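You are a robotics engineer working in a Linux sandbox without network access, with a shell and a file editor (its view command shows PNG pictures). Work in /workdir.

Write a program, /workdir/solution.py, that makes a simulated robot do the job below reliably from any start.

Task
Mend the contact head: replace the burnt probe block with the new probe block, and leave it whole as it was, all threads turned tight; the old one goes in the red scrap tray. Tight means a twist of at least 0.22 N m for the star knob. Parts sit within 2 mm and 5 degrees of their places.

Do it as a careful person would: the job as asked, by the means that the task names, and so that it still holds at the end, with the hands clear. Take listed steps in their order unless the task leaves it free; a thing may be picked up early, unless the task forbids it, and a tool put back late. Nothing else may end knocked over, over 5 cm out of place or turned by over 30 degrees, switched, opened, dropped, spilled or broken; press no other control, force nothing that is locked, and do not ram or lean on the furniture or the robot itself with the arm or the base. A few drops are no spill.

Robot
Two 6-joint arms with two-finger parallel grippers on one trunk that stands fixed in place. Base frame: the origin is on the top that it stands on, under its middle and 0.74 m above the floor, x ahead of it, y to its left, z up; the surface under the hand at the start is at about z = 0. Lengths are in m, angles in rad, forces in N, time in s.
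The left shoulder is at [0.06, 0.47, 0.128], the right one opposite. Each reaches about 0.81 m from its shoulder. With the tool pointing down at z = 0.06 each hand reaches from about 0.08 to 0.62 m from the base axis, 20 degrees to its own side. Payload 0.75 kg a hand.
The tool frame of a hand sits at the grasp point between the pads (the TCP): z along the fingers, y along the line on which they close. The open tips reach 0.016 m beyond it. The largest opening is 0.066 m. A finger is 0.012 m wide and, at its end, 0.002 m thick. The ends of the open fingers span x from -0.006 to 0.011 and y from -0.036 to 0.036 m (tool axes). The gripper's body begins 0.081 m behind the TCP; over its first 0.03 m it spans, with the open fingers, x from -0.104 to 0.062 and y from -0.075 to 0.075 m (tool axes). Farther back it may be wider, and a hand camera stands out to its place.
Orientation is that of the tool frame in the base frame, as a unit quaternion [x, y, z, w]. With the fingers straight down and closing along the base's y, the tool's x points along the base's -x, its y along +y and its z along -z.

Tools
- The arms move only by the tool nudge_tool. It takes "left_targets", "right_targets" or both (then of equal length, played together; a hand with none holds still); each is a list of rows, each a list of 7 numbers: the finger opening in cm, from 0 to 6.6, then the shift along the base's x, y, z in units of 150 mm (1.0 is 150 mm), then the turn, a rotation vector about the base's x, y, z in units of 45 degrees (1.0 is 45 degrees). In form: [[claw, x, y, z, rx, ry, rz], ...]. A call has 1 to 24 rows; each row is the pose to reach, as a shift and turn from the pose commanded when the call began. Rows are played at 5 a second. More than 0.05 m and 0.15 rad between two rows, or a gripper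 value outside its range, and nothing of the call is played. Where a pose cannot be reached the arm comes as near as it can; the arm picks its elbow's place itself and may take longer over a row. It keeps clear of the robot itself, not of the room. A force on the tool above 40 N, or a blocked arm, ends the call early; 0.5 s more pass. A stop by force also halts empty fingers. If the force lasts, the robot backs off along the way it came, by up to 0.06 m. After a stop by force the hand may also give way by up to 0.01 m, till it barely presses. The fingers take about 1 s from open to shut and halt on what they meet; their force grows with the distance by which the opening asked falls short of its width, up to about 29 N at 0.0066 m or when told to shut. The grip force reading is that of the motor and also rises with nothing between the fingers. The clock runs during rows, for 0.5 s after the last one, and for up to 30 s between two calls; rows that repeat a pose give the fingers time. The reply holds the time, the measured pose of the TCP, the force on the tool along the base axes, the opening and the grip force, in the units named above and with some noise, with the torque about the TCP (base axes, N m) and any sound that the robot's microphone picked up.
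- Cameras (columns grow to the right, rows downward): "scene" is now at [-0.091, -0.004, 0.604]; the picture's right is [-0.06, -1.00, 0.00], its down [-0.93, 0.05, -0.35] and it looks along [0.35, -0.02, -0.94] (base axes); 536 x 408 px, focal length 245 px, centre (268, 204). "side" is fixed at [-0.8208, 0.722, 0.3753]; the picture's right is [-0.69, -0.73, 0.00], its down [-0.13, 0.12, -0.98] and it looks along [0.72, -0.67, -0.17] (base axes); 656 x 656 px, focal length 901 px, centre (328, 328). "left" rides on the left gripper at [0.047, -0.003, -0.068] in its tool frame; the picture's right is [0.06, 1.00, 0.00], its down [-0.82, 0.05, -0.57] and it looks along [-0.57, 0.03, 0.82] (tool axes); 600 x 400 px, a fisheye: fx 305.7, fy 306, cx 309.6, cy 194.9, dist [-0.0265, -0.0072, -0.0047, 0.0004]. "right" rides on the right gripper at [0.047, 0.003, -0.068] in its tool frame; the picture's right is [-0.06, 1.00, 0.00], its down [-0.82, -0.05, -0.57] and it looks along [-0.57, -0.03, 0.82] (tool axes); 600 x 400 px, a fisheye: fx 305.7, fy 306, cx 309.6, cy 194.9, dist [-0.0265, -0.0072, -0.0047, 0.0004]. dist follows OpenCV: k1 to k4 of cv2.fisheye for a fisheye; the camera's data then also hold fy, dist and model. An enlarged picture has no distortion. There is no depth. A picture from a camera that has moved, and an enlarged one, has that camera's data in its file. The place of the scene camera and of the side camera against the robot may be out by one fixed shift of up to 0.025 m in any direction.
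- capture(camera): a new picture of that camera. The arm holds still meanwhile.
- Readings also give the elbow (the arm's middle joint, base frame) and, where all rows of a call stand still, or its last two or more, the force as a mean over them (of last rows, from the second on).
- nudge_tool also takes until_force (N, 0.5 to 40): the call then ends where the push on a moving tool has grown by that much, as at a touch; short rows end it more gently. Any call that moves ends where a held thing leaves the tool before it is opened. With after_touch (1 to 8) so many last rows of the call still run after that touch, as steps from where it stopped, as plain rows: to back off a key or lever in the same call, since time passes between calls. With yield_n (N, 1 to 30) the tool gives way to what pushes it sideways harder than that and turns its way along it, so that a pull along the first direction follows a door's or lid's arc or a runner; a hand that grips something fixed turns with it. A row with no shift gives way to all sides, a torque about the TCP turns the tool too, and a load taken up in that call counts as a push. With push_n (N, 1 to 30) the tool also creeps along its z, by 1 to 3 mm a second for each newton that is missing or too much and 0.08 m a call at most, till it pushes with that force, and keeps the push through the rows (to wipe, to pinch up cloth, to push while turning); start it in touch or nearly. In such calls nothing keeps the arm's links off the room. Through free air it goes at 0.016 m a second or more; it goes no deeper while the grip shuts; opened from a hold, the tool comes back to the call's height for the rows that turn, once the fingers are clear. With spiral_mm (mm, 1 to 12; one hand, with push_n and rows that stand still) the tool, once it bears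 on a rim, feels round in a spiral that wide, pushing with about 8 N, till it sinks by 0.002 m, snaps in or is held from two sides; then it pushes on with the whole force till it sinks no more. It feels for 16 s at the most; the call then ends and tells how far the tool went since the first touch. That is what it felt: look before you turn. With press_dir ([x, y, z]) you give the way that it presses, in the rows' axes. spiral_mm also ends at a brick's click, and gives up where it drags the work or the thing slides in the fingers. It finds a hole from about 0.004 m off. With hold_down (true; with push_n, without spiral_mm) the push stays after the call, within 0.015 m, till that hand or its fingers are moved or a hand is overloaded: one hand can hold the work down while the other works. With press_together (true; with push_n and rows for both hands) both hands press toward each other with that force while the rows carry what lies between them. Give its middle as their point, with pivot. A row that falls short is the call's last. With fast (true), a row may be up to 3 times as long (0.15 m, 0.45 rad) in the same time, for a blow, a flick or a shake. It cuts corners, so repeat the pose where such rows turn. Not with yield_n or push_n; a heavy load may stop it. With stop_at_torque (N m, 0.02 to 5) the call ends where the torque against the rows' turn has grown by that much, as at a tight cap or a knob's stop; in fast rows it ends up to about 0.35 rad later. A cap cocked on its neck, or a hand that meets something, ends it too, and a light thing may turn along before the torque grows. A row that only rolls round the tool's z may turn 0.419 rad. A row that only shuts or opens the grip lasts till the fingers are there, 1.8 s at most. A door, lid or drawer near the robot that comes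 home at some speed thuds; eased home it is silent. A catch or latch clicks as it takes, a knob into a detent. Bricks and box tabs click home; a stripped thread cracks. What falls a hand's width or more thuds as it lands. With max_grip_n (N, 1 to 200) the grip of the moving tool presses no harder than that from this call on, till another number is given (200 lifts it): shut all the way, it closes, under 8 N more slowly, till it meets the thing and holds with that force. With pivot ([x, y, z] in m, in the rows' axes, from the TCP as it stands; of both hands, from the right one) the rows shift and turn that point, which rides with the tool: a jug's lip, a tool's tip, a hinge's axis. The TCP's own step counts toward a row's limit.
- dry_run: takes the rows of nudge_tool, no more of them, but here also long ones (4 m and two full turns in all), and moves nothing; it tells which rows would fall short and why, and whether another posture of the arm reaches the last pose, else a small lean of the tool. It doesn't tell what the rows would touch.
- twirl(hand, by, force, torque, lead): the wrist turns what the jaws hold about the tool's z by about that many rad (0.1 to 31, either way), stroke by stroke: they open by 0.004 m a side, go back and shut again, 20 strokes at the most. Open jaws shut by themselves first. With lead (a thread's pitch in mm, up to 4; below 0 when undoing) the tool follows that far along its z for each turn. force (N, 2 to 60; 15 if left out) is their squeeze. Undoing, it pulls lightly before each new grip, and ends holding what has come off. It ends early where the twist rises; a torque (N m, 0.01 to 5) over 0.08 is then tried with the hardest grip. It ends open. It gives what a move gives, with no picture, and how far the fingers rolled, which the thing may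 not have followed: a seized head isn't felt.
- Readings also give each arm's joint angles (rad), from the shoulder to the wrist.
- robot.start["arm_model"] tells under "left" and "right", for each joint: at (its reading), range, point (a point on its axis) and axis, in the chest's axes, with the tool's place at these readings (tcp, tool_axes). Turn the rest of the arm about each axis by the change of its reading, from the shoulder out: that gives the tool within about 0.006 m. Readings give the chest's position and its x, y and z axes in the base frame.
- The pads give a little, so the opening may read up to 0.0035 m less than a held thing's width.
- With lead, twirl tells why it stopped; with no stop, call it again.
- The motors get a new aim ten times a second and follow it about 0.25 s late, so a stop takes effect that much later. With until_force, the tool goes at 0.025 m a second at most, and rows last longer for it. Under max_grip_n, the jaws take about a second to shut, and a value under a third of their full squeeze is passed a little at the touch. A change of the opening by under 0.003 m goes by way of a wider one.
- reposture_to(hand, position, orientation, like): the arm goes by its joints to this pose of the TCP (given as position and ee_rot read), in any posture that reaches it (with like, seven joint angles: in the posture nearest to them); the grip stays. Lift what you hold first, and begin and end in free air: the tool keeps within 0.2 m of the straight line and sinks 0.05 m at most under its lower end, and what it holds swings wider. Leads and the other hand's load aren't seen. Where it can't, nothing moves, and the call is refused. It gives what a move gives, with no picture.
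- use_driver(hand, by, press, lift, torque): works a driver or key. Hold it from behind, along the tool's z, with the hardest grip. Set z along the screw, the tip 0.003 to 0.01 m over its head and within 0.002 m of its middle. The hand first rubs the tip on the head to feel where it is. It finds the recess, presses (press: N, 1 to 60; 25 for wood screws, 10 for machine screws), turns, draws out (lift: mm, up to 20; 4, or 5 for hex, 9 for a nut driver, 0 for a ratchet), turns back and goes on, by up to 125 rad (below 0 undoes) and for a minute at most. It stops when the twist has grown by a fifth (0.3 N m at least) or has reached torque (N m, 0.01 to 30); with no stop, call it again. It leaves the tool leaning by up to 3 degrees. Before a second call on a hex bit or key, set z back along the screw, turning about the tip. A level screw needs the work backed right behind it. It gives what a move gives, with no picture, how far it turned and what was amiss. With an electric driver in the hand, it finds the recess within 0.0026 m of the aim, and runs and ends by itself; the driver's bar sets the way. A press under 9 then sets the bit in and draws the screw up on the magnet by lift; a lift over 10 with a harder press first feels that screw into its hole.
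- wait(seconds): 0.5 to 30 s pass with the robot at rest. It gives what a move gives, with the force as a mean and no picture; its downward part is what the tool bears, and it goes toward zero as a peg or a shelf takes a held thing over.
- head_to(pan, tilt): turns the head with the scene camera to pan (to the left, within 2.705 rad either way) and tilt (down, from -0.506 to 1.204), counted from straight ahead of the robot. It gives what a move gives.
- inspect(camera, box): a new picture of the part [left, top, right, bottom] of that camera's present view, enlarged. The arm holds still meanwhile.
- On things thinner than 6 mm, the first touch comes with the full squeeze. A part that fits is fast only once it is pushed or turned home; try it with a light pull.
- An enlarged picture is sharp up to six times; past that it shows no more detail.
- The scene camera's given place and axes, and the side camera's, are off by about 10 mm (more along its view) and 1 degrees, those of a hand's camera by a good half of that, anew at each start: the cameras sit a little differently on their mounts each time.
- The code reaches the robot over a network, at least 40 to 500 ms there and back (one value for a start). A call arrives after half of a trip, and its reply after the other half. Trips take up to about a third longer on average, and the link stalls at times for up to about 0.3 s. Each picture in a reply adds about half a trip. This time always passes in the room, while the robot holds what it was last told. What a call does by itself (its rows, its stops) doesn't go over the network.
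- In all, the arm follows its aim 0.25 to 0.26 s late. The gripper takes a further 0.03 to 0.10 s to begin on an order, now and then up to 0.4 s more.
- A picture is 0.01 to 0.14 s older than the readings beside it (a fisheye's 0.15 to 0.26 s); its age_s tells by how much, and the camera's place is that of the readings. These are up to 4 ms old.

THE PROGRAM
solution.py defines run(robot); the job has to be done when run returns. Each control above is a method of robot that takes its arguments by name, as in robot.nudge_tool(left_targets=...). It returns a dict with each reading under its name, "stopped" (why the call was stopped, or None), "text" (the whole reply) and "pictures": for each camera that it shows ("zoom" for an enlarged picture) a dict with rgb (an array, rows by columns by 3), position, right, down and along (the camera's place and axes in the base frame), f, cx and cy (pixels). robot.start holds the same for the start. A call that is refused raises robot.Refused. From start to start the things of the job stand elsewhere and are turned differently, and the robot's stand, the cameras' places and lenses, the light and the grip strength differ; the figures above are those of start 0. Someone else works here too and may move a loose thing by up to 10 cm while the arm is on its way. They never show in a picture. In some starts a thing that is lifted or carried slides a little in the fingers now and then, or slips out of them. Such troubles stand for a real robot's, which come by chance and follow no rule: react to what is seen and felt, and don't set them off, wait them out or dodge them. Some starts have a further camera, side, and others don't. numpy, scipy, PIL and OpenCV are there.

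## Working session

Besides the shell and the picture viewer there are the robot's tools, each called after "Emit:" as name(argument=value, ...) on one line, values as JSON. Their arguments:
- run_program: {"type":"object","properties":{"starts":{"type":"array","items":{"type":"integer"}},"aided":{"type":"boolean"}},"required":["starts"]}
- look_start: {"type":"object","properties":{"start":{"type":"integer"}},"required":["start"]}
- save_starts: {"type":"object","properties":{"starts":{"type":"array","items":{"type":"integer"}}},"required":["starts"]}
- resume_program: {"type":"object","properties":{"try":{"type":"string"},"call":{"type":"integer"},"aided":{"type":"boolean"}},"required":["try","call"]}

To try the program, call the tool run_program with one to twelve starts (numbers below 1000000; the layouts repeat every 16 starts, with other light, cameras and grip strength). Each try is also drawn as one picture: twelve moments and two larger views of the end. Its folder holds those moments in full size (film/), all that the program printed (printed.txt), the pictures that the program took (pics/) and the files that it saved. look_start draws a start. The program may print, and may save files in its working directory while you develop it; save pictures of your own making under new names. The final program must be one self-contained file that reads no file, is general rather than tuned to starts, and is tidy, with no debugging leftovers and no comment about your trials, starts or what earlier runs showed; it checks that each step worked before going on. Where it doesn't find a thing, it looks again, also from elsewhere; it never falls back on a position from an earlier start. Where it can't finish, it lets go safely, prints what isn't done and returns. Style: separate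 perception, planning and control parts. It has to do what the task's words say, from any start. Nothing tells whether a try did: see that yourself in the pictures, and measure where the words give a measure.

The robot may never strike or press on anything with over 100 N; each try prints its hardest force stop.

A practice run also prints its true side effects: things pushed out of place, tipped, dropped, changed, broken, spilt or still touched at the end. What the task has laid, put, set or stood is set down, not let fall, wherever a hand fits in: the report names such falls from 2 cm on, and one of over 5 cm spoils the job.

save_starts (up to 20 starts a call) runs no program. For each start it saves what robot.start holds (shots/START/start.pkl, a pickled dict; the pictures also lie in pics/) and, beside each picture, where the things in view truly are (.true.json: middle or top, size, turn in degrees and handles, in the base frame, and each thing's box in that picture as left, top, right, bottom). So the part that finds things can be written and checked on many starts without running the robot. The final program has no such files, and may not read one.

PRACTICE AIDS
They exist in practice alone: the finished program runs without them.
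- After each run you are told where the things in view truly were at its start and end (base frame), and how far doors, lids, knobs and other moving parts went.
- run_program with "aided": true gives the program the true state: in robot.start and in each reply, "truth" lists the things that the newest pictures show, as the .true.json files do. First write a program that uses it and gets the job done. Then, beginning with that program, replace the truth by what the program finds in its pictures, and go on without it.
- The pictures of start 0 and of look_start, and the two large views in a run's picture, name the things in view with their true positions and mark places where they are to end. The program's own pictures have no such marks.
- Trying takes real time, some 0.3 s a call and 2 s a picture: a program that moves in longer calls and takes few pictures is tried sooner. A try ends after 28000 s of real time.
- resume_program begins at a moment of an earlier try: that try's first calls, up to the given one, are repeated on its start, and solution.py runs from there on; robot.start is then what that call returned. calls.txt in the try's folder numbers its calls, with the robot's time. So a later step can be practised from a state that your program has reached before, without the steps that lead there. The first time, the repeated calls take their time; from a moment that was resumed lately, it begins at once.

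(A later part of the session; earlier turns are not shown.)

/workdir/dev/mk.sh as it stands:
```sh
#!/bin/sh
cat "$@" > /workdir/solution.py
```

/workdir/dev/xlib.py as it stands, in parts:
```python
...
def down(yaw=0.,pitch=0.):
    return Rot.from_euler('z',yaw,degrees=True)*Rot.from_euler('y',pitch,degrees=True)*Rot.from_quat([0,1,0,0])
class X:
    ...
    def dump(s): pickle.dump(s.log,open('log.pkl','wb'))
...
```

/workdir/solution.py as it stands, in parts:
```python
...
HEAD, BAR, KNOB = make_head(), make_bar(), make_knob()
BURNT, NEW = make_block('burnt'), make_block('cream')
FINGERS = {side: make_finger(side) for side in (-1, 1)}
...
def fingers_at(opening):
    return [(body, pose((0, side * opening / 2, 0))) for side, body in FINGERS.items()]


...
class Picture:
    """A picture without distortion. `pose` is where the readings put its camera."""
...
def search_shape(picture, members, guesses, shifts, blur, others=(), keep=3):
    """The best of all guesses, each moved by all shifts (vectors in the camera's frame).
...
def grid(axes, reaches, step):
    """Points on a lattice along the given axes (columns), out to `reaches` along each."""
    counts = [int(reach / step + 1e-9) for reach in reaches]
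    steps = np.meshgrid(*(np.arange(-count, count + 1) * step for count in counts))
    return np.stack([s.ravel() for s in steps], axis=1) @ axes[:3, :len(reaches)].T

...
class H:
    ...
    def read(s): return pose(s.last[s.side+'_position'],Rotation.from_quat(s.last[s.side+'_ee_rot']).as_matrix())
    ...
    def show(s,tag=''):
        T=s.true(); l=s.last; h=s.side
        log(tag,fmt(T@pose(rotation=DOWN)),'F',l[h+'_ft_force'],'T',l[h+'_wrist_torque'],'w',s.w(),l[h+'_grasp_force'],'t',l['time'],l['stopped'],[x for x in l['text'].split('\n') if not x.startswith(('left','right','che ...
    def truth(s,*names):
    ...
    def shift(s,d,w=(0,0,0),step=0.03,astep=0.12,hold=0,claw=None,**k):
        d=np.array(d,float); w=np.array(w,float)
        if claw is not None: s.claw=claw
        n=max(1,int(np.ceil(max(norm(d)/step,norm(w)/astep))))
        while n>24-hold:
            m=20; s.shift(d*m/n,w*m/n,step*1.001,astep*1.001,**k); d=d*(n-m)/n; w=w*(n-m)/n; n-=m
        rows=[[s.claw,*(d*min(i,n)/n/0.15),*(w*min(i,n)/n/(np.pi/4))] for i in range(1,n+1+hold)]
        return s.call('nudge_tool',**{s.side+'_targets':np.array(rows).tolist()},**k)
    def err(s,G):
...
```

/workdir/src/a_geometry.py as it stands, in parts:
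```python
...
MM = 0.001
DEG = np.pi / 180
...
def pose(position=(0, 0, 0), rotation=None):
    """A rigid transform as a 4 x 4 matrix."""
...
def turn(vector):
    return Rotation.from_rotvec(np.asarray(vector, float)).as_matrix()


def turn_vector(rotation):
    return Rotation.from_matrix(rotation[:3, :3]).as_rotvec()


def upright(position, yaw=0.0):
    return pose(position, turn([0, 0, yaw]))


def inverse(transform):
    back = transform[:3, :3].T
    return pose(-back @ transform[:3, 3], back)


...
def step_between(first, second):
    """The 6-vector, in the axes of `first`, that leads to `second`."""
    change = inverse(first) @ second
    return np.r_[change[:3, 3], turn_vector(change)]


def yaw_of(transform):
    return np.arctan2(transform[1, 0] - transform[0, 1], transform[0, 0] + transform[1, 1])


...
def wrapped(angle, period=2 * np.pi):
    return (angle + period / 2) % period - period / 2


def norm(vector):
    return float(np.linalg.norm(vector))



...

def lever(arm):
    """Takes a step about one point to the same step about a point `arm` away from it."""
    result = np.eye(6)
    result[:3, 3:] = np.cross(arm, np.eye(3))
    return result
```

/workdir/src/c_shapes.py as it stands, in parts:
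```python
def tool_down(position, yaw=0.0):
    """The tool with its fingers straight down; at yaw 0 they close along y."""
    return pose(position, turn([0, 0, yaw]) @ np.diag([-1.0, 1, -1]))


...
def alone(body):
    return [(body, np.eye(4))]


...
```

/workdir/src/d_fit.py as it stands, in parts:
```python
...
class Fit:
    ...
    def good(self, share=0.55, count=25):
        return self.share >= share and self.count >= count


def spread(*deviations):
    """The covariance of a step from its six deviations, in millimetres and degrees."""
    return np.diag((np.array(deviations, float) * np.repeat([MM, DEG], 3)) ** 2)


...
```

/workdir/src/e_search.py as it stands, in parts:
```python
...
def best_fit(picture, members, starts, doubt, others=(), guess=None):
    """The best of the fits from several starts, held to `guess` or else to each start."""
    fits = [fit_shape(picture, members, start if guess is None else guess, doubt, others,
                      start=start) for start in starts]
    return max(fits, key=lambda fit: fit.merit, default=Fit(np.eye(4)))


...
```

```bash
cd /workdir && python3 - <<'E'
p='src/a_geometry.py'; s=open(p).read()
s=s[:s.index("def lever(arm)")]+'''def step_change(frame):
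    """The matrix that takes a small step to the same step in the axes of `frame`."""
    back = frame[:3, :3].T
    return np.block([[back, back @ np.cross(frame[:3, 3], np.eye(3))], [np.zeros((3, 3)), back]])


def raised(transform, height):
    return pose((0, 0, height)) @ transform


def angle_between(first, second):
    return norm(step_between(first, second)[3:])
'''
open(p,'w').write(s)
E
cat > src/f_track.py <<'E'


# ======================================================================================
# Perception: what is where
# ======================================================================================

class World:
    """Where the things are believed to be, in the base frame. A held part is not listed."""

    def __init__(self):
        self.poses = {}

    def seat(self, part):
        return self.poses[HEAD] @ part.seat

    def seen_from(self, camera, *left_out):
        return [(body, inverse(camera) @ place) for body, place in self.poses.items()
                if body not in left_out]


class Tracker:
    """What the pictures of one hand tell: where its tool truly is and how it holds its load.

    The true pose differs from the reading by `offset` and by the turn `skew` about the
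    TCP. Both change slowly with the arm's posture, so their `doubt` grows as it moves.
    """

    def __init__(self, world):
        self.world = world
        self.read, self.opening, self.read_when_seen = None, 0.0, None
        self.offset, self.skew = np.zeros(3), np.eye(3)
        self.doubt = spread(9, 9, 7, 3, 3, 3)
        self.mount = None
        self.load, self.hold = None, None

    @property
    def tool(self):
        return pose(self.read[:3, 3] + self.offset, self.skew @ self.read[:3, :3])

    @property
    def camera(self):
        return self.tool @ self.mount

    def reading_for(self, tool):
        return pose(tool[:3, 3] - self.offset, self.skew.T @ tool[:3, :3])

    def others(self, thing):
        """All that may be in the picture besides `thing`, in the camera's frame."""
        in_hand = fingers_at(self.opening)
        if self.load not in (None, thing):
            in_hand.append((self.load, self.hold))
        return (self.world.seen_from(self.camera, thing)
                + [(body, inverse(self.mount) @ place) for body, place in in_hand])

    def calibrate(self, picture):
        """Finds how the camera sits on the hand, from the open fingers."""
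        guess, fingers = inverse(picture.pose) @ self.read, fingers_at(self.opening)
        guesses = [guess @ pose((0, 0, z * MM)) for z in (-8, -4, 0, 4, 8)]
        found = search_shape(picture, fingers, guesses, grid(guess, (15 * MM,) * 2, 1.5 * MM), 1.5 * MM)
        fit = best_fit(picture, fingers, [start for _, start in found],
                       spread(7, 7, 7, 0.6, 0.6, 0.6), guess=guess)
        if fit.good(0.6, 100):
            self.mount = inverse(fit.placed)
        return fit.good(0.6, 100)

    def present_doubt(self):
        if self.read_when_seen is None:
            return self.doubt
        moved = step_between(self.read_when_seen, self.read)
        way, angle = norm(moved[:3]), norm(moved[3:])
        shift, tilt = min(0.4 + 30 * way + 2 * angle, 9), min(0.2 + 8 * way + 1.2 * angle, 3)
        return self.doubt + spread(shift, shift, shift, tilt, tilt, tilt)

    def sight(self, picture, thing, own_doubt=np.zeros((6, 6))):
        """Fits a thing near its believed place and corrects that place and the tool's pose.

        What the picture shows to be amiss is shared out between them by their doubts.
        """
        place, doubt = self.world.poses[thing], self.present_doubt()
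        link = -step_change(inverse(pose(self.tool[:3, 3])) @ place)
        guess, both = inverse(self.camera) @ place, link @ doubt @ link.T + own_doubt
        fit = locate(picture, alone(thing), guess, both, self.others(thing))
        if not fit.good():
            return False
        gain = doubt @ link.T @ np.linalg.inv(both)
        for _ in range(3 if thing is HEAD else 1):
            step = gain @ step_between(inverse(self.camera) @ place, fit.placed)
            self.offset, self.skew = self.offset + step[:3], turn(step[3:]) @ self.skew
        left = np.linalg.inv(np.linalg.inv(both) + fit.information)
        self.doubt, self.read_when_seen = doubt + gain @ (left - both) @ gain.T, self.read
        if thing is not HEAD:
            self.world.poses[thing] = self.camera @ fit.placed
        return True

    def sight_load(self, picture):
        """Fits the held part, which may have slid or swivelled between the pads."""
        link = step_change(pose((4 * MM, 0, 9 * MM)) @ np.eye(4))
        link = step_change(inverse(pose((4 * MM, 0, 9 * MM))) @ self.hold)
        doubt = link @ spread(4, 0.8, 3, 1.5, 8, 2) @ link.T
        fit = locate(picture, alone(self.load), inverse(self.mount) @ self.hold, doubt,
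                     self.others(self.load))
        if fit.good():
            self.hold = self.mount @ fit.placed
        return fit.good()
E
sed -i '/link = step_change(pose((4 \* MM, 0, 9 \* MM)) @ np.eye(4))/d' src/f_track.py
cat > src/h_arm.py <<'E'


# ======================================================================================
# Control
# ======================================================================================

ROWS_A_CALL, SHIFT_UNIT, TURN_UNIT = 24, 0.15, 45 * DEG
FULLY_OPEN = 66 * MM
HAND_VIEW, FINGER_VIEW = [155, 0, 465, 310], [150, 40, 470, 360]


class Trouble(Exception):
    """A step didn't work out; looking again and trying anew may mend it."""


class Link:
    """The robot with its newest readings."""

    def __init__(self, robot):
        self.robot, self.readings = robot, robot.start

    def call(self, control, **arguments):
        reply = getattr(self.robot, control)(**arguments)
        if 'left_position' in reply:
            self.readings = reply
        return reply

    def picture(self, camera, box=None):
        if box is None:
            return Picture(self.call('capture', camera=camera)['pictures'][camera])
        reply = self.call('inspect', camera=camera, box=[int(round(edge)) for edge in box])
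        return Picture(reply['pictures']['zoom'])


class Arm:
    """Moves one hand. Poses are true ones; its tracker turns them into readings."""

    def __init__(self, link, side, world):
        self.link, self.side, self.tracker = link, side, Tracker(world)
        joints = link.robot.start['arm_model'][side]
        self.shoulder = np.array(joints['point'][0]) + link.readings['chest position']
        self.opening = FULLY_OPEN
        self.refresh()
        self.aim = tool_down((0, 0, 0), 0.0)[:3, :3]

    def reading(self, name):
        return np.array(self.link.readings[f'{self.side}_{name}'], float)

    def refresh(self):
        rotation = Rotation.from_quat(self.reading('ee_rot')).as_matrix()
        self.tracker.read = pose(self.reading('position'), rotation)
        self.tracker.opening = float(self.reading('gripper_width'))

    @property
    def tool(self):
        return self.tracker.tool

    def picture(self, box=HAND_VIEW):
        return self.link.picture(self.side, box)

    def wrist_angle(self, tool):
        """About where the last joint stands with the tool at this pose."""
        out = tool[:2, 3] - self.shoulder[:2]
        return wrapped(np.arctan2(out[1], out[0]) - heading(tool))

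    def line(self, start, goal, pace=30 * MM, spin=0.13):
        """Poses along a straight line, rolling the way round that the wrist has room for."""
        swing = wrapped(heading(goal) - heading(start))
        angle = self.wrist_angle(goal) - self.wrist_angle(start)
        if abs(angle + swing) > np.pi and abs(swing) > 20 * DEG:
            swing -= 2 * np.pi * np.sign(swing)
        shift = goal[:3, 3] - start[:3, 3]
        lean = turn_vector(turn([0, 0, -swing]) @ goal[:3, :3] @ start[:3, :3].T)
        count = int(max(norm(shift) / pace, (abs(swing) + norm(lean)) / spin)) + 1
        return [pose(start[:3, 3] + part * shift,
                     turn([0, 0, part * swing]) @ turn(part * lean) @ start[:3, :3])
                for part in np.arange(1, count + 1) / count]

    def rows(self, origin, poses):
        """Rows for poses as the readings would give them, counted from `origin`.

        The turns are made about the axes of the commanded pose, which the arm trails.
        """
        trail = self.aim @ origin[:3, :3].T
        return [[self.opening * 100, *((each[:3, 3] - origin[:3, 3]) / SHIFT_UNIT).tolist(),
                 *(trail @ turn_vector(each[:3, :3] @ origin[:3, :3].T) / TURN_UNIT).tolist()]
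                for each in poses]

    def follow(self, poses, **options):
        """Plays the poses. Gives why the robot stopped early, or None."""
        origin, poses = self.tracker.read, [self.tracker.reading_for(each) for each in poses]
        while poses:
            some, poses = poses[:ROWS_A_CALL], poses[ROWS_A_CALL:]
            rows = self.rows(origin, some)
            reply = self.link.call('nudge_tool', **{f'{self.side}_targets': rows}, **options)
            self.refresh()
            self.aim, origin = turn(np.array(rows[-1][4:]) * TURN_UNIT) @ self.aim, some[-1]
            if reply['stopped']:
                self.aim = self.tracker.read[:3, :3]
                return reply['stopped']
        return None

    def go(self, goal, **pace):
        stopped = self.follow(self.line(self.tool, goal, **pace))
        load = self.tracker.load
        if load and self.tracker.opening < load.width - 6 * MM:
            raise Trouble(f'the {load.name} slipped out of the fingers')
        if stopped:
            raise Trouble(f'the {self.side} arm was stopped: {stopped}')

    def settle(self, goal, within=1 * MM, tries=4, **pace):
        """Goes to the goal again and again, as the soft joints come to rest short of it."""
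        for _ in range(tries):
            miss = step_between(self.tool, goal)
            if norm(miss[:3]) < within and norm(miss[3:]) < within / (100 * MM):
                break
            self.go(goal, **pace)

    def set_opening(self, opening):
        self.opening = min(opening, FULLY_OPEN)
        self.follow([self.tool])
E
cat >> src/a_geometry.py <<'E'


def heading(tool):
    """The yaw of a tool that points more or less down."""
    return yaw_of(tool @ np.diag([-1.0, 1, -1, 1]))
E
cat > dev/dbg.py <<'E'

# ---- dev only
import pickle
np.set_printoptions(precision=4,suppress=True,linewidth=200)
LOGF=open('log.txt','w')
def log(*a): print(*a,file=LOGF,flush=True)
def fmt(T): return '%s %s'%((T[:3,3]*1e3).round(1),np.degrees(turn_vector(T)).round(1))
FLIP=np.diag([-1.,1,-1,1])
DBG=dict(truth=[],fits=[],n=0,world=None,pic=None,verbose=True)
def thing(n):
    for t in DBG['truth']:
        if t['name']==n: return t
def rel(T):
    w=DBG['world']; return inverse(w.poses[HEAD])@T if w and HEAD in w.poses else T
def true_pose(part):
    t=thing(part.name)
    return t and '%s y%d t%d'%((np.array(t['centre'])*1e3).round(),wrapped((t['yaw']+90)*DEG)/DEG,t['tilt'])
_call=Link.call
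def call(self,control,**a):
    r=_call(self,control,**a); DBG['n']+=1
    if 'truth' in r: DBG['truth']=r['truth']
    if r.get('stopped'): log('   #%d STOP'%DBG['n'],control,r['stopped'])
    ex=[x for x in r['text'].split('\n') if x and not x.startswith(('left','right','chest','head','time','stopped'))]
    if ex and control in('nudge_tool','twirl','wait'): log('   #%d TEXT'%DBG['n'],ex)
    return r
Link.call=call
def show(arm,tag=''):
    t=arm.tracker; s='#%d %s %s F%s T%s w%.1f g%.0f'%(DBG['n'],tag,fmt(rel(arm.tool)@FLIP),arm.reading('ft_force'),arm.reading('wrist_torque'),t.opening*1e3,arm.reading('grasp_force'))
    if t.load: s+=' | load '+fmt(inverse(t.load.seat)@rel(arm.tool@t.hold))+' true '+str(true_pose(t.load))
    log(s)
NAMES={HEAD:'head',TRAY:'tray',BAR:'bar',KNOB:'knob',NEW:'new',BURNT:'burnt'}
_locate=locate
def locate(picture,members,guess,doubt,others=()):
    f=_locate(picture,members,guess,doubt,others); DBG['fit']=f
    DBG['fits'].append(dict(n=DBG['n'],thing=NAMES.get(members[0][0]),guess=guess,doubt=doubt,placed=f.placed,share=f.share,count=f.count,others=[(NAMES.get(b) or [k for k in FINGERS if FINGERS[k] is b][0],T) for b,T in others if b in NAMES or b in FINGERS.values()]))
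    pickle.dump(DBG['fits'],open('fits.pkl','wb')); return f
_sight=Tracker.sight
def sight(self,picture,thing,*a):
    T=self.tool; r=_sight(self,picture,thing,*a); f=DBG['fit']
    log('   #%d sight'%DBG['n'],NAMES[thing],r,'%.2f %d'%(f.share,f.count),'tool',fmt(pose(self.tool[:3,3]-T[:3,3],self.tool[:3,:3]@T[:3,:3].T)),'sd',(np.sqrt(np.diag(self.doubt))/np.repeat([MM,DEG],3)).round(1),'' if thing is HEAD else 'at '+fmt(rel(self.world.poses[thing]))+' true '+str(true_pose(thing) if isinstance(thing,Part) else ''))
    return r
Tracker.sight=sight
_sl=Tracker.sight_load
def sight_load(self,picture):
    T=self.hold; r=_sl(self,picture); f=DBG['fit']
    log('   #%d load'%DBG['n'],r,'%.2f %d'%(f.share,f.count),'change',fmt(inverse(T)@self.hold)); return r
Tracker.sight_load=sight_load
_cal=Tracker.calibrate
def calibrate(self,picture):
    r=_cal(self,picture); log('   calib',r,r and fmt(inverse(inverse(picture.pose)@self.read)@inverse(self.mount))); return r
Tracker.calibrate=calibrate
E
cat > dev/f1.py <<'E'
def look(arm,*things):
    p=arm.picture(); t=arm.tracker
    if t.load: t.sight_load(p)
    for th in things: t.sight(p,th) if th is HEAD else t.sight(p,th,spread(8,8,.3,.3,.3,8))
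def grasp_for(world,part,yaw=90*DEG): return world.poses[part]@tool_down(part.grasp,yaw)
def pick(R,world,part):
    R.settle(raised(grasp_for(world,part),0.05),3*MM); look(R,part)
    R.settle(raised(grasp_for(world,part),0.015),1.5*MM); look(R,part)
    R.settle(grasp_for(world,part),pace=0.01); show(R,'at'); look(R,part)
    R.set_opening(0); t=R.tracker; t.load=part; t.hold=inverse(R.tool)@world.poses.pop(part); show(R,'shut'); look(R)
    R.go(raised(R.tool,0.02),pace=0.01); look(R); show(R,'lifted')
def insert(R,world,part,rest=0):
    t=R.tracker; S=world.seat(part); G=lambda h: raised(S,h)@inverse(t.hold)
    R.settle(G(max(part.entry+0.025,0.045)),2*MM); look(R,HEAD); show(R,'high')
    R.settle(G(part.entry+0.012),2*MM); look(R,HEAD); show(R,'mid')
    for i in range(3): R.go(G(part.entry+0.008-0.002*i)); show(R,'hover')
    look(R,HEAD); show(R,'hover')
    for i in range(30):
        h=(R.tool@t.hold)[2,3]-S[2,3]; R.go(G(h-0.002)); show(R,'down')
        if R.reading('ft_force')[2]>9: break
        if i%4==3: look(R,HEAD)
    look(R,HEAD); show(R,'end')
    R.go(raised(R.tool,0.0015)); R.set_opening(part.width+0.02); world.poses[part]=R.tool@t.hold; t.load=None; show(R,'open'); look(R,HEAD,part)
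    R.go(raised(R.tool,0.04)); look(R,HEAD,part)
def run(robot):
    world=World(); DBG['world']=world; link=Link(robot); R=Arm(link,'right',world); DBG['n']=int(159)
    R.aim=R.tracker.read[:3,:3]
    world.poses={HEAD:upright((0.18,-0.074,0)),NEW:upright((0.031,-0.282,0),36*DEG),KNOB:upright((0.18,-0.202,0),1*DEG),BAR:upright((0.25,-0.231,0))}
    R.go(tool_down((0.18,-0.12,0.14),90*DEG)); R.set_opening(0.066); R.tracker.calibrate(R.picture(FINGER_VIEW)); look(R,HEAD)
    for p,y in(((0.08,-0.05,0.1),90),((0.06,-0.05,0.1),90),((0.13,-0.024,0.09),180),((0.10,0,0.09),170),((0.116,-0.343,0.03),0),((0.116,-0.343,0.03),-90),((0.116,-0.343,0.03),130),((0.02,-0.34,0.03),-80),((0.04,-0.36,0.03),90)):
        r=link.call('dry_run',right_targets=R.rows(R.tracker.read,R.line(R.tool,tool_down(p,y*DEG),0.05,0.5))); log(p,y,r['text'][:300],list(r))
    R.go(raised(grasp_for(world,NEW),0.09)); pick(R,world,NEW)
    R.go(raised(R.tool,0.06)); insert(R,world,NEW)
    R.go(raised(grasp_for(world,BAR),0.10)); pick(R,world,BAR)
    R.go(raised(R.tool,0.07)); insert(R,world,BAR)
    R.go(raised(grasp_for(world,KNOB),0.10)); pick(R,world,KNOB)
    R.go(raised(R.tool,0.07)); insert(R,world,KNOB)
E
dev/mk.sh src/*.py dev/dbg.py dev/f1.py; python3 -c "exec(open('solution.py').read())"; rm -f log.txt
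```

```text
(no output)
```

Emit:
resume_program(try="009_start0", call=159, aided=true)

```text
start 0: the program ran to its end; ended at 599 s after 156 calls; force stops 0; side effects: none; picture: runs/010_start0/film.png
truly, at the start (base frame, m): new probe block middle [0.031, -0.282, 0.017], turned -54.0 degrees; clamp bar middle [0.18, -0.077, 0.054], turned -90.0 degrees; star knob middle [0.18, -0.074, 0.073], turned -90.0 degrees; burnt probe block middle [0.18, -0.022, 0.051], turned -90.0 degrees; scrap tray top [0.175, 0.2, 0.004], turned -90.0 degrees; leaflet middle [0.424, -0.088, 0.133], turned -80.0 degrees; red scrap tray middle [0.175, 0.2, 0.018], turned -90.0 degrees
truly, at the end (base frame, m): new probe block middle [0.18, -0.022, 0.051], turned -90.0 degrees; clamp bar middle [0.18, -0.077, 0.054], turned -90.0 degrees; star knob middle [0.18, -0.074, 0.08], turned 150.0 degrees; burnt probe block middle [0.181, 0.195, 0.021], turned -89.0 degrees; scrap tray top [0.175, 0.2, 0.004], turned -90.0 degrees; red scrap tray middle [0.175, 0.2, 0.018], turned -90.0 degrees; leaflet middle [0.424, -0.088, 0.133], turned -80.0 degrees
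```

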